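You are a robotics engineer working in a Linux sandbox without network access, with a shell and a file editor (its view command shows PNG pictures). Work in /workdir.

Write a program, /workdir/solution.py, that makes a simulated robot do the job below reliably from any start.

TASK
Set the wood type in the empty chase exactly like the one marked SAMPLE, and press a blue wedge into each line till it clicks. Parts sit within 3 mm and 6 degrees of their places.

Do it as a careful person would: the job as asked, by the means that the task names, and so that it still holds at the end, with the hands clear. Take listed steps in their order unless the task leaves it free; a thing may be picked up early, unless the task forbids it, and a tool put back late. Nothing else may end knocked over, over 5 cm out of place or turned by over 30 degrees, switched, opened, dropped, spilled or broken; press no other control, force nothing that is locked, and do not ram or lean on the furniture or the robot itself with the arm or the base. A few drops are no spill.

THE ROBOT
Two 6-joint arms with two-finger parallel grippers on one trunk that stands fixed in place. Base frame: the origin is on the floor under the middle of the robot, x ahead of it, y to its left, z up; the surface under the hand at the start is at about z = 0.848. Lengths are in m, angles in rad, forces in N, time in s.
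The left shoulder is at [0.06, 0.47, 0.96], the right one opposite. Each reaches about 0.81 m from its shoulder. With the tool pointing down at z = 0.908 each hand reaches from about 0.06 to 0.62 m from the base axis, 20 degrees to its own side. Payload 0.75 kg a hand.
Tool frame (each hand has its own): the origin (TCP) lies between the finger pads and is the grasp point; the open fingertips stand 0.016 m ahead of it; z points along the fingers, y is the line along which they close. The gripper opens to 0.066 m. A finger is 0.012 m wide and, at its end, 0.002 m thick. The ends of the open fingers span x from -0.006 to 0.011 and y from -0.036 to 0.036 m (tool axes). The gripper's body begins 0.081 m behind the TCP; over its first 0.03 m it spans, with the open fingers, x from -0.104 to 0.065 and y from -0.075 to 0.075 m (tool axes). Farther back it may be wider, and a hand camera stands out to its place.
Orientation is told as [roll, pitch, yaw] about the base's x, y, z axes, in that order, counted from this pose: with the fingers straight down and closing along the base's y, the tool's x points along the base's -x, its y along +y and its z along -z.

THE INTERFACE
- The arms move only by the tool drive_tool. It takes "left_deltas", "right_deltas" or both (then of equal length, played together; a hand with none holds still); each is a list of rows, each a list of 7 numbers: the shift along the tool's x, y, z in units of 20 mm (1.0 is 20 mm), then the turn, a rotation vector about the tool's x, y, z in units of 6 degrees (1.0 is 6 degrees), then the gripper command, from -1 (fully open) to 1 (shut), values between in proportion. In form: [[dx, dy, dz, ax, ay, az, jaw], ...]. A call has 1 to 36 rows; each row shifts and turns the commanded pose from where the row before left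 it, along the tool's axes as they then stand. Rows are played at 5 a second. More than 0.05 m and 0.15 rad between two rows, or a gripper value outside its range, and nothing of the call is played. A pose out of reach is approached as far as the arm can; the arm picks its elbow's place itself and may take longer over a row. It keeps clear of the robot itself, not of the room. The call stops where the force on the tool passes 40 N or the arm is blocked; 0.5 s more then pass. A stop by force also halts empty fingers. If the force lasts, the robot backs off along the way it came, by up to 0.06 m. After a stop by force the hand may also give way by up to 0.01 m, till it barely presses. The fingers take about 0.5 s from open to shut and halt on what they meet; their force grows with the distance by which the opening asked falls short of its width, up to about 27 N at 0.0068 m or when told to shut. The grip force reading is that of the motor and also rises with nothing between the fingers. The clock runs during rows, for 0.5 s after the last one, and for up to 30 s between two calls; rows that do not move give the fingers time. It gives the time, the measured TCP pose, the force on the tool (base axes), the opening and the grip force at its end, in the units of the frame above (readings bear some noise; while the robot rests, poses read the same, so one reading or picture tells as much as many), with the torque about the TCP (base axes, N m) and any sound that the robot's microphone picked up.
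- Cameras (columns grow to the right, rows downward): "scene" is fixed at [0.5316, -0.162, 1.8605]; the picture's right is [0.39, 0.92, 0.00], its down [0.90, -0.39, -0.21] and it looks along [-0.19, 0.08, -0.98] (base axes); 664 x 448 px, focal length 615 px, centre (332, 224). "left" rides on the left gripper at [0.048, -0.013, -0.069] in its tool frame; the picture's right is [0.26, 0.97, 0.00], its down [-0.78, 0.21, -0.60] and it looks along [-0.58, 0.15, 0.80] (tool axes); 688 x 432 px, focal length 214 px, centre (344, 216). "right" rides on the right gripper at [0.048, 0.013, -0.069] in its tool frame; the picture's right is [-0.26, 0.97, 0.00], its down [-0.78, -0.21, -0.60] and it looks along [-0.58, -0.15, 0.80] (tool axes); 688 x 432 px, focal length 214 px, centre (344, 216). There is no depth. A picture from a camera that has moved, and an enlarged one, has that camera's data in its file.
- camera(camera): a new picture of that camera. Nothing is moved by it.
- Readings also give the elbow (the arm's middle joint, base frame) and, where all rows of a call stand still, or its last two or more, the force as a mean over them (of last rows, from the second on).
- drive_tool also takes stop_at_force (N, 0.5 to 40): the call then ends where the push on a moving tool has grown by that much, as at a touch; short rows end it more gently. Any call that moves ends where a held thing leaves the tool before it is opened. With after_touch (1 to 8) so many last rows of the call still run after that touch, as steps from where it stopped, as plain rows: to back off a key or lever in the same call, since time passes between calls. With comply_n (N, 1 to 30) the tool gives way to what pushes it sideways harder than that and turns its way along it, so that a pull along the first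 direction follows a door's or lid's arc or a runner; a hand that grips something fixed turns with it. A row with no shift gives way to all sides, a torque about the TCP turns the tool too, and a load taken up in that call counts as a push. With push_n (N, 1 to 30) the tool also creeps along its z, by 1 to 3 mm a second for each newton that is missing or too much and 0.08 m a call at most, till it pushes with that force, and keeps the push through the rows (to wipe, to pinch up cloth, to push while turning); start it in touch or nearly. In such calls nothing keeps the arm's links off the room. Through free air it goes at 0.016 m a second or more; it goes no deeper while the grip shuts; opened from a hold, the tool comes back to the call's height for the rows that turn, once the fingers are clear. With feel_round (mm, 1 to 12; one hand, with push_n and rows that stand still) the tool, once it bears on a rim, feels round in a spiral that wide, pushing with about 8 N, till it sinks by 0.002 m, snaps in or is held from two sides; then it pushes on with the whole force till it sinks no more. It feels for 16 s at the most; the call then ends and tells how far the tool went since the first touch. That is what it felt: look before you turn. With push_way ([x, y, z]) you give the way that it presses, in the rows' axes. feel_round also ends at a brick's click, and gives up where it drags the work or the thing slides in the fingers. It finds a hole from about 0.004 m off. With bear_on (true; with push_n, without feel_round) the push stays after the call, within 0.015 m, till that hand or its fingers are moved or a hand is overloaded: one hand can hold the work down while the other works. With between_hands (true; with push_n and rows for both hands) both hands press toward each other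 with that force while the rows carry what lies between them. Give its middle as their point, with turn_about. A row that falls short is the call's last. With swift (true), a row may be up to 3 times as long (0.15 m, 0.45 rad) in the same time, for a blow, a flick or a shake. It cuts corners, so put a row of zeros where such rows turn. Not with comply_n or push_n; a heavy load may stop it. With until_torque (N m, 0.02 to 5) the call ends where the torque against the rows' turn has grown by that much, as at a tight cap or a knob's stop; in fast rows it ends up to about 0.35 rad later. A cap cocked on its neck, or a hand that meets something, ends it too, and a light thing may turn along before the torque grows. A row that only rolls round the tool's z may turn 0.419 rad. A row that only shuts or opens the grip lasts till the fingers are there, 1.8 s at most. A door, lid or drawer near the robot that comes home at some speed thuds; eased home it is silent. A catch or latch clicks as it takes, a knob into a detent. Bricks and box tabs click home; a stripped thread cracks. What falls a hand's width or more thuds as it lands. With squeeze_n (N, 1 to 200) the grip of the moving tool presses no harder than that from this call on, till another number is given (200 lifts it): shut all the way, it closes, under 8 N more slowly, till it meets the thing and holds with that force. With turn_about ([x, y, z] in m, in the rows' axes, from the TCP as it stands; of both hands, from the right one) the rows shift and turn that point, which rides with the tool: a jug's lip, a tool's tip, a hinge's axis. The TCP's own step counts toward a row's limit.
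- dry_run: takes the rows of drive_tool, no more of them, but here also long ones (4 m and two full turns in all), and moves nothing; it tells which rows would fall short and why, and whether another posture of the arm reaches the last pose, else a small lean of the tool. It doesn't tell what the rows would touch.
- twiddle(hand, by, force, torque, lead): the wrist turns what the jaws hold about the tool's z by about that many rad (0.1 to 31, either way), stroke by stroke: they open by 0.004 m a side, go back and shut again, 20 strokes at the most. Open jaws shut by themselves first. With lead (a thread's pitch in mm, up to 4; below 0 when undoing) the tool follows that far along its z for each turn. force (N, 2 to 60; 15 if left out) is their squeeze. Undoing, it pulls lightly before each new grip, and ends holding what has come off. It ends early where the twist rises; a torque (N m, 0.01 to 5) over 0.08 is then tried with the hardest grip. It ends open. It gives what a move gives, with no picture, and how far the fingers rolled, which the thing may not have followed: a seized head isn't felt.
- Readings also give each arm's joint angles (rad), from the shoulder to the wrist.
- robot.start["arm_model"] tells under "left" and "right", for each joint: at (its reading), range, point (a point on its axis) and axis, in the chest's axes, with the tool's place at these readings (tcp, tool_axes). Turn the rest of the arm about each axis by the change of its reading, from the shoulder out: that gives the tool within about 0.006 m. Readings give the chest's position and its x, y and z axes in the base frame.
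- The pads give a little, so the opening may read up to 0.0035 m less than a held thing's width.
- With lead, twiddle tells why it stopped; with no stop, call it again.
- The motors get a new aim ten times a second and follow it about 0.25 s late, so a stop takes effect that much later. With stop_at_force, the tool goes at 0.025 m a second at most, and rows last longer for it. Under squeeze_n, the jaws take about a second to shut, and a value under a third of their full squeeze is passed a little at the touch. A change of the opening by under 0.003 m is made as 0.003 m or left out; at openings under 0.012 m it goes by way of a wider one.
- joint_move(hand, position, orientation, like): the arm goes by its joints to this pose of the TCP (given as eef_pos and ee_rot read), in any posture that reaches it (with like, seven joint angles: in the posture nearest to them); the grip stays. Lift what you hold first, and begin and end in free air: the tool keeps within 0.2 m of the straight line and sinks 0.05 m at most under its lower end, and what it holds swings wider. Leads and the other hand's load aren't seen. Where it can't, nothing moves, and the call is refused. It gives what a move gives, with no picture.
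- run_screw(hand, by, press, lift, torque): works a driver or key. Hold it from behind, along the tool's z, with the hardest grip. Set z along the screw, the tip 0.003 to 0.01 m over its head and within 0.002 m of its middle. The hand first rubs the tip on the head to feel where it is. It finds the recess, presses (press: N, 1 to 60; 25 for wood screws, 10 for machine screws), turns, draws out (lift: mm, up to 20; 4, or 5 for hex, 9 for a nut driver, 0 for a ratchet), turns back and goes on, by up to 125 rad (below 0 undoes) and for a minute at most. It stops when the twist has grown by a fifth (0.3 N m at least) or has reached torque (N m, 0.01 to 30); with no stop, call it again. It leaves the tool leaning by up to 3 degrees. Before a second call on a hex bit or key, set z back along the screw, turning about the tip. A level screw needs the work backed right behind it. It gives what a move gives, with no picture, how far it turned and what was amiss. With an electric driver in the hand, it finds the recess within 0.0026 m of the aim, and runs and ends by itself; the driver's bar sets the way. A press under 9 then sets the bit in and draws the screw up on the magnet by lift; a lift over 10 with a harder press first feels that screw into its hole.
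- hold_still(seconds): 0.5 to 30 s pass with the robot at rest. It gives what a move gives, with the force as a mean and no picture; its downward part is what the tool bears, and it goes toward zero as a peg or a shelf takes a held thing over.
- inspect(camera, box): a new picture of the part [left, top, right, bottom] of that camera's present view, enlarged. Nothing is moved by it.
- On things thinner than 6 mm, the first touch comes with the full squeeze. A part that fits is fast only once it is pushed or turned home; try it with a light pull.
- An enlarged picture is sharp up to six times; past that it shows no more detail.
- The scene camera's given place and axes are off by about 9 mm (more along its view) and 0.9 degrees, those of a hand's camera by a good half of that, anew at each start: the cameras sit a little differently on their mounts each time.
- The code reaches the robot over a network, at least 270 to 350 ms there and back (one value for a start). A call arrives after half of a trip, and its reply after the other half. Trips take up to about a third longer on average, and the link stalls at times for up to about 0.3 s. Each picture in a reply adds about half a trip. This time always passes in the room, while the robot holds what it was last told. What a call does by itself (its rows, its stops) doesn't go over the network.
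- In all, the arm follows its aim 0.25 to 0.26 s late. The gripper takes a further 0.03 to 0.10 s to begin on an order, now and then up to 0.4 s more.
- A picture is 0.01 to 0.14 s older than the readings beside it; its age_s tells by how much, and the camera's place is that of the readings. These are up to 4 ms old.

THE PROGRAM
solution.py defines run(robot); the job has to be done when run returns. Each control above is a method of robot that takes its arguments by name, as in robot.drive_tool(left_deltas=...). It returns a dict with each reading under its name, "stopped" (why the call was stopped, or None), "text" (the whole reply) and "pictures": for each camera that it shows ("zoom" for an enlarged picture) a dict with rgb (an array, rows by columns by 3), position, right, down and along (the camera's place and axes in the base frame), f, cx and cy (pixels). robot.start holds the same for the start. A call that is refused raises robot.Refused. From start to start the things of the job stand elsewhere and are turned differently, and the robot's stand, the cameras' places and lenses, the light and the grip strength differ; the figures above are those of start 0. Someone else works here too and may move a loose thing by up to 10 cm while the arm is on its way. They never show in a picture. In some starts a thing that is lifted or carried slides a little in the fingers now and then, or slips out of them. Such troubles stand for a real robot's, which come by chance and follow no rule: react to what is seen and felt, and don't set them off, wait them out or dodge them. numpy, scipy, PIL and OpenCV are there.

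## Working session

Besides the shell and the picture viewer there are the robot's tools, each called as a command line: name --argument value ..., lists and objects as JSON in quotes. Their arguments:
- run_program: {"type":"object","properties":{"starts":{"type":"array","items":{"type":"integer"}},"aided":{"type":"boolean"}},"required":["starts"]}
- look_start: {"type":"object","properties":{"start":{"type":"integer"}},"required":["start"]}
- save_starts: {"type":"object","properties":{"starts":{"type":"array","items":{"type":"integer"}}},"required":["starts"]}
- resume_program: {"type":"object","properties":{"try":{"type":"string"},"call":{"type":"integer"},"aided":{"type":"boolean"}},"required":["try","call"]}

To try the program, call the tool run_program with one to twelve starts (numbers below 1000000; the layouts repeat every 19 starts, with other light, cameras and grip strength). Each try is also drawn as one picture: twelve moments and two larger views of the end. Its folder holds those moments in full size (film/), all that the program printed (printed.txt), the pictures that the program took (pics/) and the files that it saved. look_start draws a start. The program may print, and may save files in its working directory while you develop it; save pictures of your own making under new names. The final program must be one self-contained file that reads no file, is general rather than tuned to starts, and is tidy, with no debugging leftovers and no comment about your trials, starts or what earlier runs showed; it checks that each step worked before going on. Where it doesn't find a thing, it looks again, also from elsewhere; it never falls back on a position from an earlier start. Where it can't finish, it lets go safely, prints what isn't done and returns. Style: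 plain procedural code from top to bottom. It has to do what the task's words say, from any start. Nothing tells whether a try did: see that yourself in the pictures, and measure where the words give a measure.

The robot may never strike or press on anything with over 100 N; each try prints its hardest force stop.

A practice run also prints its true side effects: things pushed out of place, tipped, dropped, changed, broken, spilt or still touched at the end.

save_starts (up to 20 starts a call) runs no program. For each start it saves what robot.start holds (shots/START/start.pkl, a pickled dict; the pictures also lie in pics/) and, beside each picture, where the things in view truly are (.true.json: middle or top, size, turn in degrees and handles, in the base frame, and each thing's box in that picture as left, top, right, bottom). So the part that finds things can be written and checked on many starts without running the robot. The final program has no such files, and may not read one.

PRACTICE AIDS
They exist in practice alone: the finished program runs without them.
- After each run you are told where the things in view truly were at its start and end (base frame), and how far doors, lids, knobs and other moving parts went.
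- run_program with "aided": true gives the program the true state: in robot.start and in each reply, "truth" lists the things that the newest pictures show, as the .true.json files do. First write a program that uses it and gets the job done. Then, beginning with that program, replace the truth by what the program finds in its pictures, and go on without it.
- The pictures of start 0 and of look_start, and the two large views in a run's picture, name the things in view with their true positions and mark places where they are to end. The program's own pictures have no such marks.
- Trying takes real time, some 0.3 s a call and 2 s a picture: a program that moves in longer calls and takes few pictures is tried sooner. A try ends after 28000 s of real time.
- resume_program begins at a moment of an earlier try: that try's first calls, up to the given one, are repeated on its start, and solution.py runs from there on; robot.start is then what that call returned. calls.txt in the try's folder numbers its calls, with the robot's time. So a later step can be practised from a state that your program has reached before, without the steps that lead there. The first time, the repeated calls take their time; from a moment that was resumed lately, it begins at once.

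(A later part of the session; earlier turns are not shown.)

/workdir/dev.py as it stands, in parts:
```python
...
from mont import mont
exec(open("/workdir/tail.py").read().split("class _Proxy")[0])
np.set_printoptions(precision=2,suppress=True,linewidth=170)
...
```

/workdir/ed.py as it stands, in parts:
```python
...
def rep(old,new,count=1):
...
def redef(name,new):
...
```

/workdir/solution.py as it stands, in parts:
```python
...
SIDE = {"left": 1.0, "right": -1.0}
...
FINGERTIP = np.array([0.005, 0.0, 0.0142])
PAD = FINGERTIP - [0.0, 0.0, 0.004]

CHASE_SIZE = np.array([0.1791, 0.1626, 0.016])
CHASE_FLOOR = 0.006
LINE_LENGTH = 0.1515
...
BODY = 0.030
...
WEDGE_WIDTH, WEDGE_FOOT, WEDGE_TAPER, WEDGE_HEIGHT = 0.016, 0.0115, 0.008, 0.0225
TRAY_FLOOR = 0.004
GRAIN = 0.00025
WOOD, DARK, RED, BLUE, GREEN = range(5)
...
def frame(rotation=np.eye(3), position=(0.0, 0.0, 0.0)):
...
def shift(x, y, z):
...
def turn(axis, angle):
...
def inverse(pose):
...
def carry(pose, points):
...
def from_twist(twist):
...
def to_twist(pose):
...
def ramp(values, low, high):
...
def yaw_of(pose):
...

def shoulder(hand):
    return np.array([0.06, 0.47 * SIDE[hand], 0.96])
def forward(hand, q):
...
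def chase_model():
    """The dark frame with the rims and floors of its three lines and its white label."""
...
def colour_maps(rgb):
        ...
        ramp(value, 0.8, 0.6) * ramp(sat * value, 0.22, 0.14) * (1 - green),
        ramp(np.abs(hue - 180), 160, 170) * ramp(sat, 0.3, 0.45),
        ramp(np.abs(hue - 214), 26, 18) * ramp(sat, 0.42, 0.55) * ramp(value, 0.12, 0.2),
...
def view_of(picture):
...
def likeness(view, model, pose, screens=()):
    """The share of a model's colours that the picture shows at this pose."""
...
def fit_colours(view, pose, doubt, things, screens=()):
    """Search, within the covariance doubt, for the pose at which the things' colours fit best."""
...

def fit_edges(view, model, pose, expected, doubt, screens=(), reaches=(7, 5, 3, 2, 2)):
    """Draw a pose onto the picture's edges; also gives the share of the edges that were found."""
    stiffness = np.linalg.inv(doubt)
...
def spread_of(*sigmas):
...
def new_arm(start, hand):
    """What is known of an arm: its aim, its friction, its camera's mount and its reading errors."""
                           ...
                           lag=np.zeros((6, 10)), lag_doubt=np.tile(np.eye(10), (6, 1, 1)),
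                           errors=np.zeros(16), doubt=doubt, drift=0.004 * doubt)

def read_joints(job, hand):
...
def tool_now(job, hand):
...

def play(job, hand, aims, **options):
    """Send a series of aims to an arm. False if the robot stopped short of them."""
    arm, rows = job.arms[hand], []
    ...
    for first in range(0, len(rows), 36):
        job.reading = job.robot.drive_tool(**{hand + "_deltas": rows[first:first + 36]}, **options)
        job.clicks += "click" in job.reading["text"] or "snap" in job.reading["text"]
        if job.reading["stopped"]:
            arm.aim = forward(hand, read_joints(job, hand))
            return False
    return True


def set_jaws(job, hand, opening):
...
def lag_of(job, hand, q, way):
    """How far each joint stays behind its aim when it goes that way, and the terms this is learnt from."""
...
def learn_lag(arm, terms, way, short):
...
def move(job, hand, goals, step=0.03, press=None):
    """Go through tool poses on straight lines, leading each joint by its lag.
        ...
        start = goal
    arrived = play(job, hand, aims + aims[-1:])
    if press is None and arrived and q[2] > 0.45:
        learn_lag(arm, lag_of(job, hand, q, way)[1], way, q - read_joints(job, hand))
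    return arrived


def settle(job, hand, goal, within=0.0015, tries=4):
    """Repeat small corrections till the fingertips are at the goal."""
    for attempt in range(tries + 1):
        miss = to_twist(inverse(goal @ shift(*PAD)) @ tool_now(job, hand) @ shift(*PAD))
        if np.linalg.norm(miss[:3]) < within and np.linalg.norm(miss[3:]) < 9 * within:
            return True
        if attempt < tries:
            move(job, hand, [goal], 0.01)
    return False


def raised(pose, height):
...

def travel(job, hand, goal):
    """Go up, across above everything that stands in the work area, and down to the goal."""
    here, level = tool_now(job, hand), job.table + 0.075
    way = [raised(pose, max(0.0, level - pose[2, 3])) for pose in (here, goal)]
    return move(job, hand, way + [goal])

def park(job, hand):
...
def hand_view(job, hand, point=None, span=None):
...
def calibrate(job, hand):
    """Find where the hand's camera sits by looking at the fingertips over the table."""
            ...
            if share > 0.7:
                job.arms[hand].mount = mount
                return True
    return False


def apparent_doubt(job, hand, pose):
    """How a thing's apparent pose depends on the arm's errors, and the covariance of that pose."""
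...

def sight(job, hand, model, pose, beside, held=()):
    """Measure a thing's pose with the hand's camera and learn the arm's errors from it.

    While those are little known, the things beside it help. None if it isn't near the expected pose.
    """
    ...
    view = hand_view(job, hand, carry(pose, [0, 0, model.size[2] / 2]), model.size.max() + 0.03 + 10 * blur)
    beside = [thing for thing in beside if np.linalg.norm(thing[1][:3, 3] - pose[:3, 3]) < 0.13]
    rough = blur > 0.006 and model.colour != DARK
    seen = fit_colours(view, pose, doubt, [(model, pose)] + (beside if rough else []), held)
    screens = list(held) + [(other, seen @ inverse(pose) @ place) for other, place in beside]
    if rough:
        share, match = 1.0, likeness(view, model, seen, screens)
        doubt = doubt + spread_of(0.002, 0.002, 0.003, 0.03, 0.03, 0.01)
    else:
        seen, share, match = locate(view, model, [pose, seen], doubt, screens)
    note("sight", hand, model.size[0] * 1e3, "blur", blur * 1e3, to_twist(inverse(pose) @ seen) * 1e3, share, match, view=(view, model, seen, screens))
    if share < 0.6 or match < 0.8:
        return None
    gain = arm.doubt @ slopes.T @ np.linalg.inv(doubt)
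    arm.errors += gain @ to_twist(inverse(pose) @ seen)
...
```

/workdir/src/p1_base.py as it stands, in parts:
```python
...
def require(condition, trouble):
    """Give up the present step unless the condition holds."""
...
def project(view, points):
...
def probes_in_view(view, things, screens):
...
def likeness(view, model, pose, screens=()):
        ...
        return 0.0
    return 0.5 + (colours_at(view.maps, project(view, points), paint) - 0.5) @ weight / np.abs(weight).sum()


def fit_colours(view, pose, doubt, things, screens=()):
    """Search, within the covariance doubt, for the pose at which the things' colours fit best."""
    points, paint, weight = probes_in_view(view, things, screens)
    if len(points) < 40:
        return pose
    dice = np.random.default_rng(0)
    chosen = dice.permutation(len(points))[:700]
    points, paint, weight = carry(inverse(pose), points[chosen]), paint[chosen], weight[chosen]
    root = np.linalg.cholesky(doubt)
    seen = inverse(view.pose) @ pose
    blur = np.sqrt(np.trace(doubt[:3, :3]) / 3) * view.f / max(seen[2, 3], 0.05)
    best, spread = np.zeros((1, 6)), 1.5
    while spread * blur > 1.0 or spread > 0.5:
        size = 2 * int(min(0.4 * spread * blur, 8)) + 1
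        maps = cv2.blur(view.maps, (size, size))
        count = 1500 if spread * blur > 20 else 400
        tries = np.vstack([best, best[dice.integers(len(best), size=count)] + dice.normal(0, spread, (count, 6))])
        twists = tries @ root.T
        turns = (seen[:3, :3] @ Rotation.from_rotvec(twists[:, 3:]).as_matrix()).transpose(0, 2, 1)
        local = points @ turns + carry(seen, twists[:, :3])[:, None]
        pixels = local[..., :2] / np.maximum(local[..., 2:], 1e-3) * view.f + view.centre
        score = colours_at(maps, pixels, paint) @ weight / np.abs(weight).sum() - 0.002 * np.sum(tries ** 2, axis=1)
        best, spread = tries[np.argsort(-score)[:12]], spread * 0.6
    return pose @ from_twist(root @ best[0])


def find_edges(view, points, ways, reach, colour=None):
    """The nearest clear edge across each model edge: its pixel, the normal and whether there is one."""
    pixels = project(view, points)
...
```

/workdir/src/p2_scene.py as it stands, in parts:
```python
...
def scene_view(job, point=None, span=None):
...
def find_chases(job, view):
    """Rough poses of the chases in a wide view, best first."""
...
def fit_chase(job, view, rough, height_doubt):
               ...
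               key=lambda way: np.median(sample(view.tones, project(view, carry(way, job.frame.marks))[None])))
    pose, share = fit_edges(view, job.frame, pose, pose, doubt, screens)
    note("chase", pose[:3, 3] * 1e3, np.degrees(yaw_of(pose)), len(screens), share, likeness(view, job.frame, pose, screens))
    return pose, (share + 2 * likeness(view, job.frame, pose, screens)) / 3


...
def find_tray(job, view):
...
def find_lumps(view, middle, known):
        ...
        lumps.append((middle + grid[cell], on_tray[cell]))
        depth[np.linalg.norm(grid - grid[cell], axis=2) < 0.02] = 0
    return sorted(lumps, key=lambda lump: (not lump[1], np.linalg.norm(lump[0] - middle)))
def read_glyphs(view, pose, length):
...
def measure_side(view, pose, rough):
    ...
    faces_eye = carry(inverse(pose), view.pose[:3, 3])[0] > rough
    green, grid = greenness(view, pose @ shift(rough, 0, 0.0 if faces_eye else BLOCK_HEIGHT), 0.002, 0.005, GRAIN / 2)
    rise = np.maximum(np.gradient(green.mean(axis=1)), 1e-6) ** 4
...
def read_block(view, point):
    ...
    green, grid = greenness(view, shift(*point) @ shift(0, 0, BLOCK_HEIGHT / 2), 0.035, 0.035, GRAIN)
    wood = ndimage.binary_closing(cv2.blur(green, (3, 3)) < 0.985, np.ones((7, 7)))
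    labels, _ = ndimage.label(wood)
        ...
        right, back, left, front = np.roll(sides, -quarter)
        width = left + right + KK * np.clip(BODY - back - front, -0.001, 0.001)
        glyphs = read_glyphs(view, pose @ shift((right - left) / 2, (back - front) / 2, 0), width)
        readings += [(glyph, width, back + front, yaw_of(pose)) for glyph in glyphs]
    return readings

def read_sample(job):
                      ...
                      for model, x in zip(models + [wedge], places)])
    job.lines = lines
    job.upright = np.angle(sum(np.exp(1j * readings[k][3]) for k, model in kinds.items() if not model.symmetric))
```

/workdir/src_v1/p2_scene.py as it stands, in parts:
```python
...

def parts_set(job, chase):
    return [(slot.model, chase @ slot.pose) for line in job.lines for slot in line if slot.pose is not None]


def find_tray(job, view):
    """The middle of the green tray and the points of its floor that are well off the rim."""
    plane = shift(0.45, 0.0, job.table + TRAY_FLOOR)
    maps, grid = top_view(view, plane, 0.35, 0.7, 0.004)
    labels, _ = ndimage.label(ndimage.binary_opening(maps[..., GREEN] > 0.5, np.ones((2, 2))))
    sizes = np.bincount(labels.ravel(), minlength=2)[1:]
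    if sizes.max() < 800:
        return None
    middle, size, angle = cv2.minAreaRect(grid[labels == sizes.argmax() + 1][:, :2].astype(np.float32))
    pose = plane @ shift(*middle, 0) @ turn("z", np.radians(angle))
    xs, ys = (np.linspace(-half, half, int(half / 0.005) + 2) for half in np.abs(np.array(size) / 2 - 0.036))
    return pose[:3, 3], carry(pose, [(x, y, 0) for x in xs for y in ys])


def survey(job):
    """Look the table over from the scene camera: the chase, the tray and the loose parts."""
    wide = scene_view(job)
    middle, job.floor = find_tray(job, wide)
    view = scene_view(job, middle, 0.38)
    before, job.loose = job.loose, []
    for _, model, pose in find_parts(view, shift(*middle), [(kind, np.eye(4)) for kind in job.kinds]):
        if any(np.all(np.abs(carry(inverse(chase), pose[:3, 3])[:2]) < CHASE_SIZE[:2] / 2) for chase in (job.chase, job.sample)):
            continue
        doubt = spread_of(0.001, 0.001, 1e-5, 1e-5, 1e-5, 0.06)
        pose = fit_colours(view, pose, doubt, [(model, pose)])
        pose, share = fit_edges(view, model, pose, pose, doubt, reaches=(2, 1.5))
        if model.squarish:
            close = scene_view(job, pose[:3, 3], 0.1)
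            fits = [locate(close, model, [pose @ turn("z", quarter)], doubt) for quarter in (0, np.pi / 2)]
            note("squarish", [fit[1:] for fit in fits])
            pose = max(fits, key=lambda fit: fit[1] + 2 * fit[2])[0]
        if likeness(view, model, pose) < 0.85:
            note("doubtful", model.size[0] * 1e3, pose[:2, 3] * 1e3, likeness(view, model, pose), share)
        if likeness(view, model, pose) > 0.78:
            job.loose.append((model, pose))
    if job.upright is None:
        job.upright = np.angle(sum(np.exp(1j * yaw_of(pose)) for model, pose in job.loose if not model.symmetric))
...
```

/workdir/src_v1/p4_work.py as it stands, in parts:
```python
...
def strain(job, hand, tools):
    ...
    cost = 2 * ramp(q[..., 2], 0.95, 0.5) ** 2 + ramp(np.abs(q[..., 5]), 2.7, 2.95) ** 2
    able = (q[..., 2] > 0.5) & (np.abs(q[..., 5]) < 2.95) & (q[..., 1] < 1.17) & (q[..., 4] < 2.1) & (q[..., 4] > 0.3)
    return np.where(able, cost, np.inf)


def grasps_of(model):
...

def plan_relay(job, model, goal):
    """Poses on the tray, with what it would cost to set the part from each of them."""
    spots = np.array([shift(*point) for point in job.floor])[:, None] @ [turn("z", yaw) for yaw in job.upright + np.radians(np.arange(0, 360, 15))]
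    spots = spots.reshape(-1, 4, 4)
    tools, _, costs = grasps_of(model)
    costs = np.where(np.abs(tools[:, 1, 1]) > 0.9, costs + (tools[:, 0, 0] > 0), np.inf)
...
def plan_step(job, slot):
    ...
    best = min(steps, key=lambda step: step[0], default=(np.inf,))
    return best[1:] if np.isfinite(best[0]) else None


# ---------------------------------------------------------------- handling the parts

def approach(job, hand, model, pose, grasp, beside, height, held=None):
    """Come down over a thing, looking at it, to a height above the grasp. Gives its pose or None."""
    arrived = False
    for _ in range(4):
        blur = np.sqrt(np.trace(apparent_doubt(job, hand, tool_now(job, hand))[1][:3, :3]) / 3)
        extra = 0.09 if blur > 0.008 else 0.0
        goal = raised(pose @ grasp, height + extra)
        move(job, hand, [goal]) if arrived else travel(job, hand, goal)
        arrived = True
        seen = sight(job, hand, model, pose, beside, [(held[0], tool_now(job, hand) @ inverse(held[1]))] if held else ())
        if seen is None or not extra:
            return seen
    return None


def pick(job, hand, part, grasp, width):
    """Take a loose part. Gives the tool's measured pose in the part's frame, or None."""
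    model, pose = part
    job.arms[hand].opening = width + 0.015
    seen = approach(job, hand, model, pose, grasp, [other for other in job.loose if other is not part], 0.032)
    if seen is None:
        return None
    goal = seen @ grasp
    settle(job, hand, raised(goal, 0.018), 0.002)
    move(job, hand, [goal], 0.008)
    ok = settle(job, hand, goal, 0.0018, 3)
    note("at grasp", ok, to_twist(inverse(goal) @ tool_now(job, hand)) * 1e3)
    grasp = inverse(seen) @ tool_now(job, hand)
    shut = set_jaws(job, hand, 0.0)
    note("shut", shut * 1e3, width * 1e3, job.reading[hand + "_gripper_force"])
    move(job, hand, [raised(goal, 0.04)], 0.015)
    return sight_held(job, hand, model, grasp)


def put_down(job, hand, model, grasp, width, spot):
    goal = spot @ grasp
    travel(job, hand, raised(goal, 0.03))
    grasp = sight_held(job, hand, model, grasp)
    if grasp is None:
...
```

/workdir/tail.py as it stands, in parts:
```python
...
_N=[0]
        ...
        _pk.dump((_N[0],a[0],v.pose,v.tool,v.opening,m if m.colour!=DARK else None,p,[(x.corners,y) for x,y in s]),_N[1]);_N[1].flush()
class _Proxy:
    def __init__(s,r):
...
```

```bash
cd /workdir && sed -i '2d' t4.py && cat > e1.py <<'E'
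from ed import *
rep('cv2.blur(green, (3, 3)) < 0.985','cv2.blur(green, (3, 3)) < 1.0')
rep('0.002, 0.005, GRAIN / 2)','0.0025, 0.005, GRAIN / 2)')
rep('''        width = left + right + KK * np.clip(BODY - back - front, -0.001, 0.001)
        glyphs = read_glyphs(view, pose @ shift((right - left) / 2, (back - front) / 2, 0), width)
        readings += [(glyph, width, back + front, yaw_of(pose)) for glyph in glyphs]
''','''        glyphs = read_glyphs(view, pose @ shift((right - left) / 2, (back - front) / 2, 0), left + right)
        readings += [(glyph, left + right, back + front, yaw_of(pose)) for glyph in glyphs]
''')
rep('    job.lines = lines\n','    job.lines, job.kinds = lines, [wedge, *kinds.values()]\n')
rep('ramp(np.abs(hue - 180), 160, 170) * ramp(sat, 0.3, 0.45)','ramp(np.abs(hue - 180), 158, 166) * ramp(sat, 0.3, 0.45)')
redef('locate','''
def locate(view, model, starts, doubt, screens=(), reaches=(11, 7, 5, 3, 2, 2)):
    """The best edge fit from several starting poses, the first being the expected one.

    Gives the pose and how well, from 0 to 1, the picture shows its edges and colours.
    """
    fits = []
    for start in starts:
        pose, share = fit_edges(view, model, start, starts[0], doubt, screens, reaches)
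        fits.append((pose, (share + 2 * likeness(view, model, pose, screens)) / 3))
    return max(fits, key=lambda fit: fit[1])
''')
rep('doubt, screens=(), reaches=(7, 5, 3, 2, 2)):\n    """Draw','doubt, screens, reaches):\n    """Draw')
rep('''    pose, share = fit_edges(view, job.frame, pose, pose, doubt, screens)
    note("chase", pose[:3, 3] * 1e3, np.degrees(yaw_of(pose)), len(screens), share, likeness(view, job.frame, pose, screens))
    return pose, (share + 2 * likeness(view, job.frame, pose, screens)) / 3
''','''    return locate(view, job.frame, [pose], doubt, screens, (7, 5, 3, 2, 2))
''')
rep('''PAD = FINGERTIP - [0.0, 0.0, 0.004]
''','''PAD = FINGERTIP - [0.0, 0.0, 0.004]
HAND_CORNERS = np.array([(x, side * y, z) for side in (-1, 1)
                         for x, y, z in ((-0.107, 0.025, -0.095), (0.055, 0.02, -0.075), (0.0, 0.075, -0.081))])
''')
open('src/p2_scene.py','a').write('''def parts_set(job, chase):
    return [(slot.model, chase @ slot.place) for line in job.lines for slot in line if slot.filled]


def follow_chase(job, wide):
    """Measure the chase anew, wherever it has got to. Gives a close view of it."""
    view = scene_view(job, job.chase[:3, 3], 0.25)
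    pose, fit = fit_chase(job, view, job.chase, 1e-5)
    if fit < 0.8:
        note("CHASE LOST", fit)
        rough = min(find_chases(job, wide), key=lambda rough: distance(rough, job.chase), default=job.chase)
        view = scene_view(job, rough[:3, 3], 0.25)
        pose, fit = max((fit_chase(job, view, rough @ turn("z", yaw), 1e-5) for yaw in (0, np.pi / 2)), key=lambda found: found[1])
    note("chase", pose[:3, 3] * 1e3, np.degrees(yaw_of(pose)), fit)
    require(fit > 0.75, "the chase is not in sight")
    job.chase = pose
    return view


def is_there(job, view, model, pose, screens=()):
    """Whether the picture shows this very kind of part at the pose, the right way round."""
    rival = max(likeness(view, kind, pose @ turn("z", yaw), screens) for kind in job.kinds for yaw in (0, np.pi))
    if likeness(view, model, pose, screens) < max(0.78, rival):
        note("DOUBT", model.size[0] * 1e3, likeness(view, model, pose, screens), rival)
    return likeness(view, model, pose, screens) > max(0.72, rival - 0.03)


def check_line(job, view, line):
    """Count a part as set only while it and those before it are seen in their places."""
    sound = True
    for slot in line:
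        if slot.filled and sound and not line[-1].locked:
            place = job.chase @ slot.place
            screens = [other for other in parts_set(job, job.chase) if 0.001 < distance(other[1], place) < 0.04]
            pose = fit_colours(view, place, spread_of(0.003, 0.001, 1e-5, 1e-5, 1e-5, 0.01), [(slot.model, place)], screens)
            sound = distance(pose, place) < 0.0026 and is_there(job, view, slot.model, pose, screens)
            note("check" if sound else "UNSOUND", to_twist(inverse(place) @ pose) * 1e3, slot.model.size[0] * 1e3, likeness(view, slot.model, pose, screens))
        slot.filled = slot.filled and sound


def in_chase(chase, point, margin=0.0):
    return np.all(np.abs(carry(inverse(chase), point)[:2]) < CHASE_SIZE[:2] / 2 + margin)


def identify(job, view, point):
    """The part that lies at a point, as (model, pose), or None."""
    over_tray = np.linalg.norm(job.floor - point, axis=1).min() < 0.036
    level = job.table + (TRAY_FLOOR if over_tray else CHASE_FLOOR if in_chase(job.chase, point) else 0.0)
    screens = [part for part in job.loose + parts_set(job, job.chase) if np.linalg.norm(part[1][:3, 3] - point) < 0.045]
    doubt, fits = spread_of(0.004, 0.004, 1e-5, 1e-5, 1e-5, 0.35), []
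    for model in job.kinds:
        for quarter in range(2 if model.symmetric else 4):
            start = shift(*point[:2], level) @ turn("z", job.upright + quarter * np.pi / 2)
            start = fit_colours(view, start, doubt, [(model, start)], screens)
            fits.append((model, *locate(view, model, [start], doubt, screens, (5, 3, 2))))
    model, pose, fit = max(fits, key=lambda found: found[2])
    note("identify", model.size[0] * 1e3, pose[:3, 3] * 1e3, np.degrees(yaw_of(pose)), -np.sort([-found[2] for found in fits])[:2] * 100, view=(view, model, pose, screens))
    if fit < 0.8:
        return None
    known = yaw_of(job.last_put) if distance(job.last_put, pose) < 0.02 else job.upright
    return model, pose @ turn("z", np.pi * (model.symmetric and np.cos(yaw_of(pose) - known) < 0))


def count_missing(job):
    wanted = [slot.model for line in job.lines for slot in line if not slot.filled]
    at_hand = [model for model, _ in job.loose] + [arm.load for arm in job.arms.values()]
    return sum(max(0, sum(model is kind for model in wanted) - sum(model is kind for model in at_hand)) for kind in job.kinds)


def survey(job):
    """Look the table over: where the tray and the chase are, what is set and what lies loose."""
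    wide = scene_view(job)
    find_tray(job, wide)
    view = follow_chase(job, wide)
    for line in job.lines:
        check_line(job, view, line)
    view = scene_view(job, job.tray, 0.38)
    job.loose = [part for part in job.loose if is_there(job, view, *part)]
    between = (job.tray[:2] + job.chase[:2, 3]) / 2
    middles = [job.chase[:2, 3]] + [between + (x, y) for x in (-0.15, 0.15) for y in (-0.25, 0.25)]
    tried = []
    for middle in [job.tray] + [np.r_[middle, job.tray[2]] for middle in middles]:
        if not count_missing(job):
            break
        view = view if middle is job.tray else scene_view(job, middle, 0.38)
        for point, _ in find_lumps(view, middle, job.loose + parts_set(job, job.chase)):
            done = tried + [pose[:3, 3] for _, pose in job.loose]
            fresh = all(np.linalg.norm((point - other)[:2]) > 0.012 for other in done)
            if fresh and count_missing(job) and not in_chase(job.sample, point):
                tried.append(point)
                part = identify(job, scene_view(job, point, 0.12), point)
                job.loose += [part] if part else []
    note("survey", len(job.loose), "missing", count_missing(job))


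''')
rep('''def shoulder(hand):''','''def distance(a, b):
    return np.linalg.norm(a[:3, 3] - b[:3, 3])


def shoulder(hand):''')

# arms
rep('''errors=np.zeros(16), doubt=doubt, drift=0.004 * doubt)''','''errors=np.zeros(16), doubt=doubt, drift=0.004 * doubt, calibrated=False, load=None, grasp=None)''')
rep('''"""Send a series of aims to an arm. False if the robot stopped short of them."""''','''"""Send a series of aims to an arm, listening for a click and minding its load."""''')
rep('''        job.clicks += "click" in job.reading["text"] or "snap" in job.reading["text"]
        if job.reading["stopped"]:
            arm.aim = forward(hand, read_joints(job, hand))
            return False
    return True
''','''        job.clicked |= "click" in job.reading["text"] or "snap" in job.reading["text"]
        if job.reading["stopped"]:
            arm.aim = forward(hand, read_joints(job, hand))
        dropped = arm.load is not None and job.reading[hand + "_width"] < 0.006
        if dropped:
            arm.load = None
        require(not dropped, "a part slipped out of the fingers")
        require(not job.reading["stopped"], job.reading["stopped"])
''')
rep('''    arrived = play(job, hand, aims + aims[-1:])
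    if press is None and arrived and q[2] > 0.45:
        learn_lag(arm, lag_of(job, hand, q, way)[1], way, q - read_joints(job, hand))
    return arrived
''','''    play(job, hand, aims + aims[-1:])
    if press is None and q[2] > 0.45:
        learn_lag(arm, lag_of(job, hand, q, way)[1], way, q - read_joints(job, hand))
''')
rep('def play(job, hand, aims, **options):','def play(job, hand, aims):')
rep('rows[first:first + 36]}, **options)','rows[first:first + 36]})')
redef('settle','''
def settle(job, hand, goal, within=0.0015, tries=4):
    """Repeat small corrections till the fingertips are at the goal."""
    for attempt in range(tries + 1):
        miss = to_twist(inverse(goal @ shift(*PAD)) @ tool_now(job, hand) @ shift(*PAD))
        if attempt == tries or (np.linalg.norm(miss[:3]) < within and np.linalg.norm(miss[3:]) < 9 * within):
            break
        move(job, hand, [goal], 0.01)
    require(np.linalg.norm(miss[:3]) < 0.005, "the hand did not get to its place")
''')
rep('    return move(job, hand, way + [goal])','    move(job, hand, way + [goal])')
rep('''                job.arms[hand].mount = mount
                return True
    return False
''','''                job.arms[hand].mount, job.arms[hand].calibrated = mount, True
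                break
    require(job.arms[hand].calibrated, "a hand camera does not show its fingertips")
''')
rep('''    While those are little known, the things beside it help. None if it isn't near the expected pose.''','''    While those are little known, the things beside it help.''')
rep('''        share, match = 1.0, likeness(view, model, seen, screens)
''','''        fit = likeness(view, model, seen, screens)
''')
rep('''        seen, share, match = locate(view, model, [pose, seen], doubt, screens)
    note("sight", hand, model.size[0] * 1e3, "blur", blur * 1e3, to_twist(inverse(pose) @ seen) * 1e3, share, match, view=(view, model, seen, screens))
    if share < 0.6 or match < 0.8:
        return None
''','''        seen, fit = locate(view, model, [pose, seen], doubt, screens)
    note("sight", hand, model.size[0] * 1e3, "blur", blur * 1e3, to_twist(inverse(pose) @ seen) * 1e3, fit, view=(view, model, seen, screens))
    found = fit > 0.77 and (rough or model is job.frame or is_there(job, view, model, seen, screens))
    if not found:
        arm.doubt = arm.doubt + 30 * arm.drift
    require(found, "a thing is not where it was last seen")
''')
rep('def sight(job, hand, model, pose, beside, held=()):','def sight(job, hand, model, pose, beside):')
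rep('''    beside = [thing for thing in beside if np.linalg.norm(thing[1][:3, 3] - pose[:3, 3]) < 0.13]
    rough = blur > 0.006 and model.colour != DARK
''','''    beside = [thing for thing in beside if distance(thing[1], pose) < 0.13]
    held = [(arm.load, view.tool @ inverse(arm.grasp))] if arm.load else []
    rough = blur > 0.006 and model is not job.frame
''')
rep('screens = list(held) + [','screens = held + [')
redef('sight_held','''
def sight_held(job, hand):
    """Measure how the load sits in the fingers. False if the picture doesn't tell."""
    arm = job.arms[hand]
    model, middle = arm.load, np.array([0, 0, arm.load.size[2] / 2])
    pad = arm.grasp @ shift(*PAD)
    closing = np.round(pad[:3, 1])
    pad[:3, :3] = cv2.Rodrigues(np.cross(pad[:3, 1], closing))[0] @ pad[:3, :3]
    pad[:3, 3] -= closing * np.dot(closing, pad[:3, 3] - middle)
    pose = tool_now(job, hand) @ shift(*PAD) @ inverse(pad)
    view = hand_view(job, hand, carry(pose, middle), 0.07)
    slopes = np.array([to_twist(pad @ from_twist(nudge) @ inverse(pad)) for nudge in 1e-5 * np.eye(6)]).T / 1e-5
    fits = []
    for slack in (1, 3):
        doubt = slopes @ spread_of(0.002 * slack, 0.0004, 0.002 * slack, 0.005, 0.04 * slack ** 2, 0.008) @ slopes.T
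        fits.append(locate(view, model, [pose, fit_colours(view, pose, doubt, [(model, pose)])], doubt))
    seen, fit = fits[int(fits[1][1] > fits[0][1] + 0.06)]
    note("held", hand, model.size[0] * 1e3, to_twist(inverse(pad) @ inverse(pose) @ seen @ pad) * 1e3, fits[0][1], fit, view=(view, model, seen, ()))
    if fit > 0.72:
        arm.grasp = inverse(seen) @ view.tool
    return fit > 0.72
''')

# planning
rep('''(q[..., 4] > 0.3)
    return np.where(able, cost, np.inf)''','''(q[..., 4] > 0.3)
    lowest = (tools[..., 2, :3] @ HAND_CORNERS.T).min(axis=-1) + tools[..., 2, 3]
    return np.where(able & (lowest > job.table + 0.033), cost, np.inf)''')
s=open('src/p4_work.py').read();i=s.index('# ---------------------------------------------------------------- handling')
open('src/p4_work.py','w').write(s[:i])
open('src/p5_hand.py','w').write('''# ---------------------------------------------------------------- handling the parts

def approach(job, hand, model, pose, tool, beside):
    """Come down over a thing, looking at it, to a little above a tool pose in its frame. Gives its pose."""
    for attempt in range(4):
        blur = np.sqrt(np.trace(apparent_doubt(job, hand, tool_now(job, hand))[1][:3, :3]) / 3)
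        (move if attempt else travel)(job, hand, [raised(pose @ tool, 0.034 if blur < 0.008 else 0.12)])
        seen = sight(job, hand, model, pose, beside)
        if blur < 0.006:
            break
    require(blur < 0.006, "the hand's place stays unclear")
    return seen


def let_go(job, hand):
    job.arms[hand].load = None
    set_jaws(job, hand, min(job.reading[hand + "_width"] + 0.013, 0.066))
    move(job, hand, [raised(tool_now(job, hand), 0.035)], 0.012)


def pick(job, hand, part, grasp, width):
    """Take a loose part and measure how it sits in the fingers."""
    arm, others = job.arms[hand], [other for other in job.loose if other is not part]
    arm.opening = width + 0.015
    seen = approach(job, hand, *part, grasp, others + parts_set(job, job.chase))
    goal = seen @ grasp
    settle(job, hand, raised(goal, 0.018), 0.002)
    move(job, hand, [goal], 0.008)
    settle(job, hand, goal, 0.0018, 3)
    note("at grasp", to_twist(inverse(goal) @ tool_now(job, hand)) * 1e3)
    arm.grasp, job.loose = inverse(seen) @ tool_now(job, hand), others
    gripped = -0.004 < set_jaws(job, hand, 0.0) - width < 0.002
    note("shut", job.reading[hand + "_width"] * 1e3, width * 1e3, job.reading[hand + "_gripper_force"])
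    if not gripped:
        let_go(job, hand)
    require(gripped, "the fingers missed a part")
    arm.load = part[0]
    move(job, hand, [raised(goal, 0.04)], 0.015)
    sight_held(job, hand)


def put_down(job, hand, spot):
    """Lower the load onto a spot till it bears, and release it."""
    arm = job.arms[hand]
    travel(job, hand, [raised(spot @ arm.grasp, 0.035)])
    sight_held(job, hand)
    goal = spot @ arm.grasp
    move(job, hand, [raised(goal, 0.008)], 0.01)
    for depth in (0.003, 0.007, 0.011):
        move(job, hand, [raised(goal, -depth)], 0.005, press=0.0)
        note("put", depth * 1e3, to_twist(inverse(spot) @ tool_now(job, hand) @ inverse(arm.grasp)) * 1e3, job.reading[hand + "_contact_force"])
        height = tool_now(job, hand)[2, 3] - goal[2, 3]
        if height > 0.002 - depth:
            break
    require(height < 0.014, "something lies where a part was to be put")
    job.last_put = spot
    let_go(job, hand)


def seat(job, hand, slot, chase):
    """Tip the load in against one wall of its line, level it, close it up and lower it. True if it went in."""
    arm, place = job.arms[hand], chase @ slot.place
    wall = np.sign(carry(inverse(place), shoulder(hand))[1])
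    edge = shift(0, wall * BODY / 2, 0)

    def at(along, across, height, roll=0.0):
        tipped = edge @ turn("x", -wall * roll) @ inverse(edge)
        return place @ shift(slot.way * along, wall * across, height) @ tipped @ arm.grasp

    def offset():
        note("seat", to_twist(inverse(place) @ tool_now(job, hand) @ inverse(arm.grasp)) * 1e3 * [slot.way, wall, 1, 1, 1, 1], job.reading[hand + "_contact_force"])
        return (inverse(place) @ tool_now(job, hand) @ inverse(arm.grasp))[:3, 3] * [slot.way, wall, 1]

    entry, lead = (0.0, 0.0) if slot.model.colour == BLUE else (0.008, 0.003)
    move(job, hand, [at(0.008, -0.003, 0.014, 0.14)], 0.008)
    settle(job, hand, at(entry, -0.003, 0.014, 0.14))
    move(job, hand, [at(entry, -0.003, 0.002, 0.14)], 0.003, press=0.0)
    move(job, hand, [at(entry, -0.002, 0.001, 0.14), at(entry, 0.002, 0.001, 0.13)], 0.002, press=0.0)
    move(job, hand, [at(entry, 0.002, 0.001, 0.1), at(entry, 0.0005, 0.001)], 0.002, press=0.0)
    _, across, height = offset()
    if height > 0.006 or abs(across) > 0.003:
        return False
    move(job, hand, [at(-lead, 0.0, 0.0015), at(-lead, 0.0, -0.002)], 0.003, press=0.0)
    for more in (0.003, 0.006):
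        along, _, height = offset()
        if along < 0.001 and height < 0.002:
            break
        move(job, hand, [at(-lead - more * (along > 0.001), 0.0, -0.002 - more * (height > 0.002))], 0.003, press=0.0)
    move(job, hand, [at(0.0, 0.0, 0.0)], press=0.0) if False else None
    return True


def set_part(job, hand, slot):
    """Carry the load to the chase and leave it in its slot."""
    arm = job.arms[hand]
    entry = slot.place @ shift(slot.way * 0.008, 0, 0)
    for _ in range(3):
        chase = approach(job, hand, job.frame, job.chase, entry @ arm.grasp, parts_set(job, job.chase))
        require(sight_held(job, hand) and np.isfinite(strain(job, hand, chase @ entry @ arm.grasp)), "a part sits badly in the fingers")
        slot.filled = seat(job, hand, slot, chase)
        if slot.filled:
            break
        note("RETRY")
        move(job, hand, [raised(tool_now(job, hand), 0.03)], 0.008)
    require(slot.filled, "a part did not go into its line")
    job.last_put = job.chase @ slot.place
    let_go(job, hand)


def press_wedge(job, slot):
    """Press on a wedge with the shut fingertips, harder and harder, till it clicks."""
    hand, tool = plan_press(job, slot)
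    job.arms[hand].opening = 0.04
    goal = approach(job, hand, job.frame, job.chase, tool, parts_set(job, job.chase)) @ tool
    set_jaws(job, hand, 0.0)
    settle(job, hand, raised(goal, 0.008))
    for force in range(0, 30, 2):
        move(job, hand, [raised(goal, -0.001)], 0.003, press=force)
        miss = carry(tool_now(job, hand), FINGERTIP) - carry(goal, FINGERTIP)
        note("press", force, miss * 1e3, job.reading[hand + "_contact_force"])
        if job.clicked or np.linalg.norm(miss) > 0.008 or np.linalg.norm(job.reading[hand + "_contact_force"]) > 36:
            break
    move(job, hand, [raised(tool_now(job, hand), 0.03)], 0.008)
    require(job.clicked, "a wedge did not click")


def take_step(job, slot):
    """Do the next thing that brings a slot nearer to being done."""
    for hand in SIDE:
        if job.arms[hand].load:
            return put_down(job, hand, plan_put_back(job, hand))
    if slot.filled:
        return press_wedge(job, slot)
    part, (cost, hand, grasp, width, goal), final = plan_step(job, slot)
    note("STEP", hand, part[0].size[0] * 1e3, part[1][:2, 3] * 1e3, goal[:2, 3] * 1e3, "cost", cost, "tilt", np.degrees(np.arcsin(grasp[2, 0])), final)
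    pick(job, hand, part, grasp, width)
    return set_part(job, hand, slot) if final else put_down(job, hand, goal)


def open_slots(job):
    """The slots that still need work: all the type first, then the wedges."""
    return ([slot for line in job.lines for slot in line[:-1] if not slot.filled]
            + [line[-1] for line in job.lines if not line[-1].locked])


def run(robot):
    job = SimpleNamespace(robot=robot, reading=robot.start, clicked=False, frame=chase_model(), table=0.85,
                          lines=[], loose=[], last_put=np.eye(4), setbacks=0,
                          scene_pose=view_of(robot.start["pictures"]["scene"]).pose,
                          arms={hand: new_arm(robot.start, hand) for hand in SIDE})
    job = restore(job)
    for _ in range(120):
        slot, job.clicked = None, False
        try:
            for hand in SIDE:
                if not job.arms[hand].calibrated:
                    calibrate(job, hand)
                park(job, hand)
            if not job.lines:
                read_sample(job)
            checkpoint(job)
            survey(job)
            if not open_slots(job):
                note("DONE")
                break
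            slot = open_slots(job)[0]
            take_step(job, slot)
            job.setbacks *= not slot.filled
        except (RuntimeError, robot.Refused) as trouble:
            note("SETBACK", str(trouble)[:80])
            job.setbacks += 1
        if job.clicked and slot and slot.filled and slot.model.colour == BLUE:
            slot.locked = True
        if job.setbacks > 4:
            break
''')
rep('''def travel(job, hand, goal):''','''def travel(job, hand, goals):''')
rep('''for pose in (here, goal)]
    move(job, hand, way + [goal])''','''for pose in (here, goals[0])]
    move(job, hand, way + goals)''')
rep('''    move(job, hand, [at(0.0, 0.0, 0.0)], press=0.0) if False else None
''','')
rep('''    return best[1:] if np.isfinite(best[0]) else None
''','''    require(np.isfinite(best[0]), "the next part is out of sight or out of reach")
    return best[1:]


def plan_put_back(job, hand):
    """A free spot on the tray for the part that a hand is left holding."""
    spots = tray_spots(job)
    costs = room_cost(job, spots, job.loose) + strain(job, hand, spots @ job.arms[hand].grasp)
    require(np.isfinite(costs.min()), "there is no place to put a part down")
    return spots[costs.argmin()]


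def plan_press(job, slot):
    """The hand that is to press a wedge, and its pose in the chase's frame."""
    tools, _, costs = grasps_of(slot.model)
    for tool in tools:
        corner = FINGERTIP - [0.004 * np.sign(np.round(tool[2, 0], 2)), 0, 0]
        tool[:3, 3] += [0, 0, WEDGE_HEIGHT] - carry(tool, corner)
    tools = slot.place @ tools
    totals = {hand: costs + strain(job, hand, job.chase @ tools) for hand in SIDE}
    hand = min(SIDE, key=lambda hand: totals[hand].min())
    require(np.isfinite(totals[hand].min()), "a wedge is out of reach")
    return hand, tools[totals[hand].argmin()]
''')
rep('''def plan_relay(job, model, goal):
    """Poses on the tray, with what it would cost to set the part from each of them."""
    spots = np.array([shift(*point) for point in job.floor])[:, None] @ [turn("z", yaw) for yaw in job.upright + np.radians(np.arange(0, 360, 15))]
    spots = spots.reshape(-1, 4, 4)
''','''def tray_spots(job):
    yaws = [turn("z", yaw) for yaw in job.upright + np.radians(np.arange(0, 360, 15))]
    return (np.array([shift(*point) for point in job.floor])[:, None] @ yaws).reshape(-1, 4, 4)


def plan_relay(job, model, goal):
    """Poses on the tray, with what it would cost to set the part from each of them."""
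    spots = tray_spots(job)
''')
E
python3 e1.py && python3 - <<'E'
s=open('/workdir/tail.py').read()
s=s.replace("class _Proxy:",'''_RESUME=None
def checkpoint(job):
    d=dict(vars(job));r=d.pop('robot');d['pics']={c:dict(p,rgb=np.zeros(p['rgb'].shape[:2]+(0,))) for c,p in r.start['pictures'].items()}
    import zlib;open('job%d.z'%_N[0],'wb').write(zlib.compress(_pk.dumps(d)))
def restore(job):
    if _RESUME is None: return job
    import zlib,base64
    d=_pk.loads(zlib.decompress(base64.b85decode(_RESUME)));job.robot.start=dict(job.robot.start,pictures=d.pop('pics'))
    vars(job).update(d);return job
class _Proxy:''')
open('/workdir/tail.py','w').write(s)
E
cat > res.sh <<'E'
#!/bin/bash
# res.sh RUN N [extra.py]: build a version that resumes from the checkpoint taken after call N
cd /workdir; ./build.sh $3; python3 -c "
import base64;open('solution.py','a').write('_RESUME=%r\n'%base64.b85encode(open('runs/$1/job$2.z','rb').read()))"
E
chmod +x res.sh; ./build.sh; cat > t7.py <<'E'
exec(open('t4.py').read().split("if __name__=='__main__':\n  for")[0])
for run in sys.argv[1:]:
    job=fake_job(run);G=[];note=lambda *a,**k:G.append(a)
    job.arms={h:SimpleNamespace(errors=np.zeros(16),load=None) for h in SIDE};job.last_put=np.eye(4);job.setbacks=0
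    read_sample(job);t=time.time();survey(job);t1=time.time();survey(job);t2=time.time()
    S=[s for l in job.lines for s in l];I=np.array([a[4] for a in G if a[0]=='identify'])
    print(run,'w %.1f'%np.abs(np.array([s.model.size[0]*1e3 for s in S])-TW).max(),[a[1:] for a in G if a[0]=='survey'],len(I),'min fit %.0f margin %.0f'%(I[:,0].min(),(I[:,0]-I[:,1]).min()),[_fmt(a) for a in G if a[0]=='DOUBT'],'%.0fs %.1fs'%(t1-t,t2-t1),end=' ')
    n=0;worst=0
    try:
      for slot in open_slots(job):
        while not slot.filled:
            part,(cost,hand,grasp,width,goal),final=plan_step(job,slot);n+=1;worst=max(worst,cost)
            job.loose=[p for p in job.loose if p is not part]
            if final: slot.filled=True
            else: job.loose.append((part[0],goal))
            assert n<70
        if slot.model.colour==BLUE: plan_press(job,slot)
    except RuntimeError as e: print(e,end=' ')
    print('steps',n,'worst %.1f'%worst)
E
(python3 t7.py 012_start{7,8,9,11,12,13} & python3 t7.py 012_start{14,15,16,17} 010_start{1,2,3}; wait) 2>&1 | sort | cut -c1-250
```

```text
Still running in the background as job /tmp/bash_jobs.1000/161c004c9412 (pid 3782).
```

```bash
top -bn1 | head -12; nproc; env | grep -i thread
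```

```text
top - 23:31:40 up  1:53,  0 users,  load average: 2.49, 2.43, 1.72
Tasks: 86 total, 3 running, 83 sleep, 0 d-sleep, 0 stopped, 0 zombie
%Cpu(s):100.0 us,  0.0 sy,  0.0 ni,  0.0 id,  0.0 wa,  0.0 hi,  0.0 si,  0.0 st 
MiB Mem :   3984.7 total,   2532.5 free,   1349.2 used,    327.2 buff/cache     
MiB Swap:      0.0 total,      0.0 free,      0.0 used.   2635.6 avail Mem 

  PID USER      PR  NI    VIRT    RES    SHR S  %CPU  %MEM     TIME+ COMMAND
 3797 agent     20   0 1017416 564220  53916 R 102.7  13.8   9:41.00 python3.13
 3798 agent     20   0 1065596 612760  54136 R  97.8  15.0   9:40.04 python3.13
    1 root      10 -10   65816  13592  10036 S   0.0   0.3   0:28.59 process_a+
    2 root      20   0       0      0      0 S   0.0   0.0   0:00.00 kthreadd
    3 root      20   0       0      0      0 S   0.0   0.0   0:00.00 pool_work+
2
```

```bash
cd /workdir; kill -- -$(cat /tmp/bash_jobs.1000/161c004c9412/pid); sleep 1; timeout 550 python3 -m cProfile -s cumtime t7.py 012_start9 2>&1 | cut -c1-200 | grep -vE "importlib|exec|^$" | head -30
```

```text
012_start9 w 0.4 [(19, 'missing', 0), (19, 'missing', 0)] 24 min fit 62 margin 0 ['(DOUBT 16.00 0.92 0.92)', '(DOUBT 19.03 0.92 0.92)', '(DOUBT 19.03 0.91 0.91)', '(DOUBT 16.00 0.88 0.88)'] 69s 0.8s s
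         3725697 function calls (3708644 primitive calls) in 91.380 seconds
   Ordered by: cumulative time
   ncalls  tottime  percall  cumtime  percall filename:lineno(function)
        1    0.001    0.001   91.382   91.382 t7.py:1(<module>)
        2    0.002    0.001   70.143   35.071 p2_scene.py:274(survey)
       24    0.039    0.002   63.965    2.665 p2_scene.py:249(identify)
      870   36.241    0.042   58.352    0.067 p1_base.py:330(fit_colours)
       64    0.001    0.000   12.504    0.195 p2_scene.py:19(scene_view)
       64    0.004    0.000   12.503    0.195 p2_scene.py:3(take_view)
       64    3.307    0.052   11.858    0.185 <string>:28(inspect)
       37    0.008    0.000   10.767    0.291 p4_work.py:75(plan_step)
     6097    8.619    0.001   10.687    0.002 p1_base.py:316(colours_at)
     4817    9.999    0.002    9.999    0.002 {blur}
      659    0.654    0.001    9.438    0.014 p4_work.py:3(strain)
        1    0.003    0.003    9.403    9.403 p2_scene.py:164(read_sample)
     2176    8.346    0.004    8.346    0.004 {warpAffine}
      659    2.215    0.003    7.870    0.012 p3_arm.py:23(joints_to_read)
      870    0.009    0.000    6.358    0.007 p1_base.py:413(locate)
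      134    0.431    0.003    6.235    0.047 p4_work.py:33(plan_move)
      870    0.174    0.000    5.813    0.007 p1_base.py:396(fit_edges)
      659    4.525    0.007    5.607    0.009 p1_base.py:117(joints_for)
       37    0.386    0.010    4.505    0.122 p4_work.py:52(plan_relay)
     2220    0.535    0.000    3.037    0.001 p1_base.py:356(find_edges)
     4802    0.053    0.000    2.017    0.000 p1_base.py:263(sample)
   116164    1.885    0.000    1.885    0.000 {method 'reduce' of 'numpy.ufunc' objects}
       57    0.003    0.000    1.463    0.026 __init__.py:1(<module>)
    23707    0.054    0.000    1.402    0.000 fromnumeric.py:51(_wrapfunc)
     5007    1.402    0.000    1.402    0.000 {split}
    16147    0.083    0.000    1.283    0.000 fromnumeric.py:2241(clip)
```

```bash
cd /workdir && cat > e1.py <<'E'
from ed import *
redef('colours_at','''
def colours_at(maps, columns, rows, paint):
    height, width, layers = maps.shape
    cells = np.clip(rows + 0.5, 0, height - 1).astype(np.int32) * width + np.clip(columns + 0.5, 0, width - 1).astype(np.int32)
    return maps.take(cells * layers + paint)
''')
rep('colours_at(view.maps, project(view, points), paint)','colours_at(view.maps, *project(view, points).T, paint)')
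redef('fit_colours','''
def fit_colours(view, pose, doubt, things, screens=()):
    """Search, within the covariance doubt, for the pose at which the things' colours fit best."""
    points, paint, weight = probes_in_view(view, things, screens)
    if len(points) < 40:
        return pose
    dice = np.random.default_rng(0)
    chosen = dice.permutation(len(points))[:min(350 * len(things), 700)]
    points = np.c_[carry(inverse(pose), points[chosen]), np.ones(len(chosen))].T.astype(np.float32)
    paint, weight = paint[chosen], (weight[chosen] / np.abs(weight[chosen]).sum()).astype(np.float32)
    root = np.linalg.cholesky(doubt)
    camera = np.c_[np.eye(3, 2) * view.f, [*view.centre, 1]] @ (inverse(view.pose) @ pose)[:3]
    blur = np.sqrt(np.trace(doubt[:3, :3]) / 3) * view.f / max(camera[2, 3], 0.05)
    best, spread = np.zeros((1, 6)), 1.5
    while spread * blur > 1.0 or spread > 0.5:
        size = 2 * int(min(0.4 * spread * blur, 8)) + 1
        maps = cv2.blur(view.maps, (size, size)) if size > 1 else view.maps
        count = 1500 if spread * blur > 20 else 400
        tries = np.vstack([best, best[dice.integers(len(best), size=count)] + dice.normal(0, spread, (count, 6))])
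        twists = tries @ root.T
        moves = np.tile(np.eye(4), (len(tries), 1, 1))
        moves[:, :3, :3], moves[:, :3, 3] = Rotation.from_rotvec(twists[:, 3:]).as_matrix(), twists[:, :3]
        columns, rows, depth = (camera @ moves).astype(np.float32).transpose(1, 0, 2) @ points
        depth = np.maximum(depth, 1e-3)
        score = colours_at(maps, columns / depth, rows / depth, paint) @ weight - 0.002 * np.sum(tries ** 2, axis=1)
        best, spread = tries[np.argsort(-score)[:12]], spread * 0.6
    return pose @ from_twist(root @ best[0])
''')
rep('depth[np.linalg.norm(grid - grid[cell], axis=2) < 0.02] = 0','depth[np.linalg.norm(grid - grid[cell], axis=2) < depth[cell] + 0.017] = 0')
rep('if likeness(view, model, pose, screens) < max(0.78, rival):','if likeness(view, model, pose, screens) < max(0.78, rival - 0.015):')
E
python3 e1.py; export OMP_NUM_THREADS=1; (timeout 500 python3 -u t7.py 012_start{7,8,9,11,12,13} & timeout 500 python3 -u t7.py 012_start{14,15,16,17} 010_start{1,2,3}; wait) 2>&1 | sed 's/012_start/\n/g' | cut -c1-250 | grep .
```

```text
14 w 0.4 [(19, 'missing', 0), (19, 'missing', 0)] 19 min fit 84 margin 0 [] 20s 0.9s 
7 w 0.6 [(19, 'missing', 1), (19, 'missing', 1)] 32 min fit 44 margin 0 ['(DOUBT 27.09 0.91 0.96)'] 28s 9.8s steps 31 worst 1.5
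the next part is out of sight or out of reach steps 17 worst 1.2
15 w 0.4 [(19, 'missing', 0), (19, 'missing', 0)] 19 min fit 84 margin 0 [] 20s 0.9s 
8 w 0.7 [(19, 'missing', 0), (19, 'missing', 0)] 19 min fit 89 margin 0 [] 20s 0.9s steps 32 worst 1.9
steps 29 worst 1.3
16 w 0.5 [(19, 'missing', 0), (19, 'missing', 0)] 19 min fit 89 margin 0 [] 21s 0.9s 
9 w 0.4 [(19, 'missing', 0), (19, 'missing', 0)] 19 min fit 89 margin 0 [] 21s 1.0s steps 32 worst 1.6
steps 37 worst 1.1
17 w 0.7 [(19, 'missing', 0), (19, 'missing', 0)] 19 min fit 89 margin 0 [] 18s 1.0s 
11 w 0.5 [(19, 'missing', 0), (19, 'missing', 0)] 19 min fit 91 margin 0 [] 19s 0.9s steps 26 worst 1.1
steps 29 worst 1.9
010_start1 w 0.7 [(18, 'missing', 3), (18, 'missing', 3)] 41 min fit 41 margin 0 ['(DOUBT 26.67 0.79 0.87)'] 32s 13.7s the next part is out of sight or out of reach steps 0 worst 0.0
010_start2 w 0.3 [(19, 'missing', 0), (19, 'missing', 0)] 19 min fit 84 margin 0 [] 22s 1.2s 
12 w 0.8 [(19, 'missing', 1), (19, 'missing', 1)] 85 min fit 26 margin 0 ['(DOUBT 16.00 0.74 0.74)'] 54s 34.8s steps 35 worst 1.4
the next part is out of sight or out of reach steps 22 worst 1.1
13 w 0.6 [(19, 'missing', 0), (19, 'missing', 0)] 19 min fit 81 margin 0 [] 21s 0.9s steps 23 worst 0.9
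010_start3 w 1.1 [(19, 'missing', 1), (19, 'missing', 1)] 36 min fit 33 margin 0 ['(DOUBT 26.40 0.86 0.98)'] 31s 12.1s the next part is out of sight or out of reach steps 0 worst 0.0
```

```bash
cd /workdir && cat > e1.py <<'E'
from ed import *
rep('''    doubt, fits = spread_of(0.004, 0.004, 1e-5, 1e-5, 1e-5, 0.35), []
    for model in job.kinds:
        for quarter in range(2 if model.symmetric else 4):
            start = shift(*point[:2], level) @ turn("z", job.upright + quarter * np.pi / 2)
            start = fit_colours(view, start, doubt, [(model, start)], screens)
            fits.append((model, *locate(view, model, [start], doubt, screens, (5, 3, 2))))
    model, pose, fit = max(fits, key=lambda found: found[2])
    note("identify", model.size[0] * 1e3, pose[:3, 3] * 1e3, np.degrees(yaw_of(pose)), -np.sort([-found[2] for found in fits])[:2] * 100, view=(view, model, pose, screens))
''','''    pose, fits = shift(*point[:2], level) @ turn("z", job.upright), []
    for quarters, slack in ((1, 0.004), (4, 0.001)):
        doubt = spread_of(slack, slack, 1e-5, 1e-5, 1e-5, 0.8 if quarters == 1 else 0.08)
        for model in job.kinds:
            for start in [pose @ turn("z", quarter * np.pi / 2) for quarter in range(quarters)]:
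                start = fit_colours(view, start, doubt, [(model, start)], screens)
                seen, fit = locate(view, model, [start], doubt, screens, (5, 3, 2))
                fits.append((fit + 2 * likeness(view, model, seen, screens), fit, model, seen))
        _, fit, model, pose = max(fits, key=lambda found: found[0])
    note("identify", model.size[0] * 1e3, pose[:3, 3] * 1e3, np.degrees(yaw_of(pose)), np.array([fit, fit - _ + max(f[0] for f in fits if f[2] is not model)]) * 100, view=(view, model, pose, screens))
''')
E
python3 e1.py; sed -i 's/^    n=0;worst=0/    print();continue/' t7.py; export OMP_NUM_THREADS=1; (timeout 500 python3 t7.py 012_start{7,8,12,13} > /tmp/a & timeout 500 python3 t7.py 012_start{14,15} 010_start{1,2,3} >/tmp/b; wait); cat /tmp/a /tmp/b | cut -c1-250
```

```text
012_start7 w 0.6 [(19, 'missing', 0), (19, 'missing', 0)] 19 min fit 86 margin 7 [] 22s 0.9s 
012_start8 w 0.7 [(19, 'missing', 0), (19, 'missing', 0)] 19 min fit 89 margin 9 [] 19s 0.9s 
012_start12 w 0.8 [(19, 'missing', 0), (19, 'missing', 0)] 19 min fit 85 margin 3 ['(DOUBT 16.00 0.74 0.74)'] 20s 0.9s 
012_start13 w 0.6 [(19, 'missing', 0), (19, 'missing', 0)] 19 min fit 83 margin 10 [] 22s 0.9s 
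012_start14 w 0.4 [(19, 'missing', 0), (19, 'missing', 0)] 19 min fit 84 margin 16 [] 20s 0.9s 
012_start15 w 0.4 [(19, 'missing', 0), (19, 'missing', 0)] 19 min fit 85 margin 18 [] 19s 0.9s 
010_start1 w 0.7 [(19, 'missing', 0), (19, 'missing', 0)] 20 min fit 81 margin 11 ['(DOUBT 13.54 0.79 0.83)'] 19s 1.8s 
010_start2 w 0.3 [(19, 'missing', 0), (19, 'missing', 0)] 19 min fit 81 margin 16 [] 24s 0.9s 
010_start3 w 1.1 [(19, 'missing', 0), (19, 'missing', 0)] 19 min fit 83 margin 15 [] 20s 0.9s 
```

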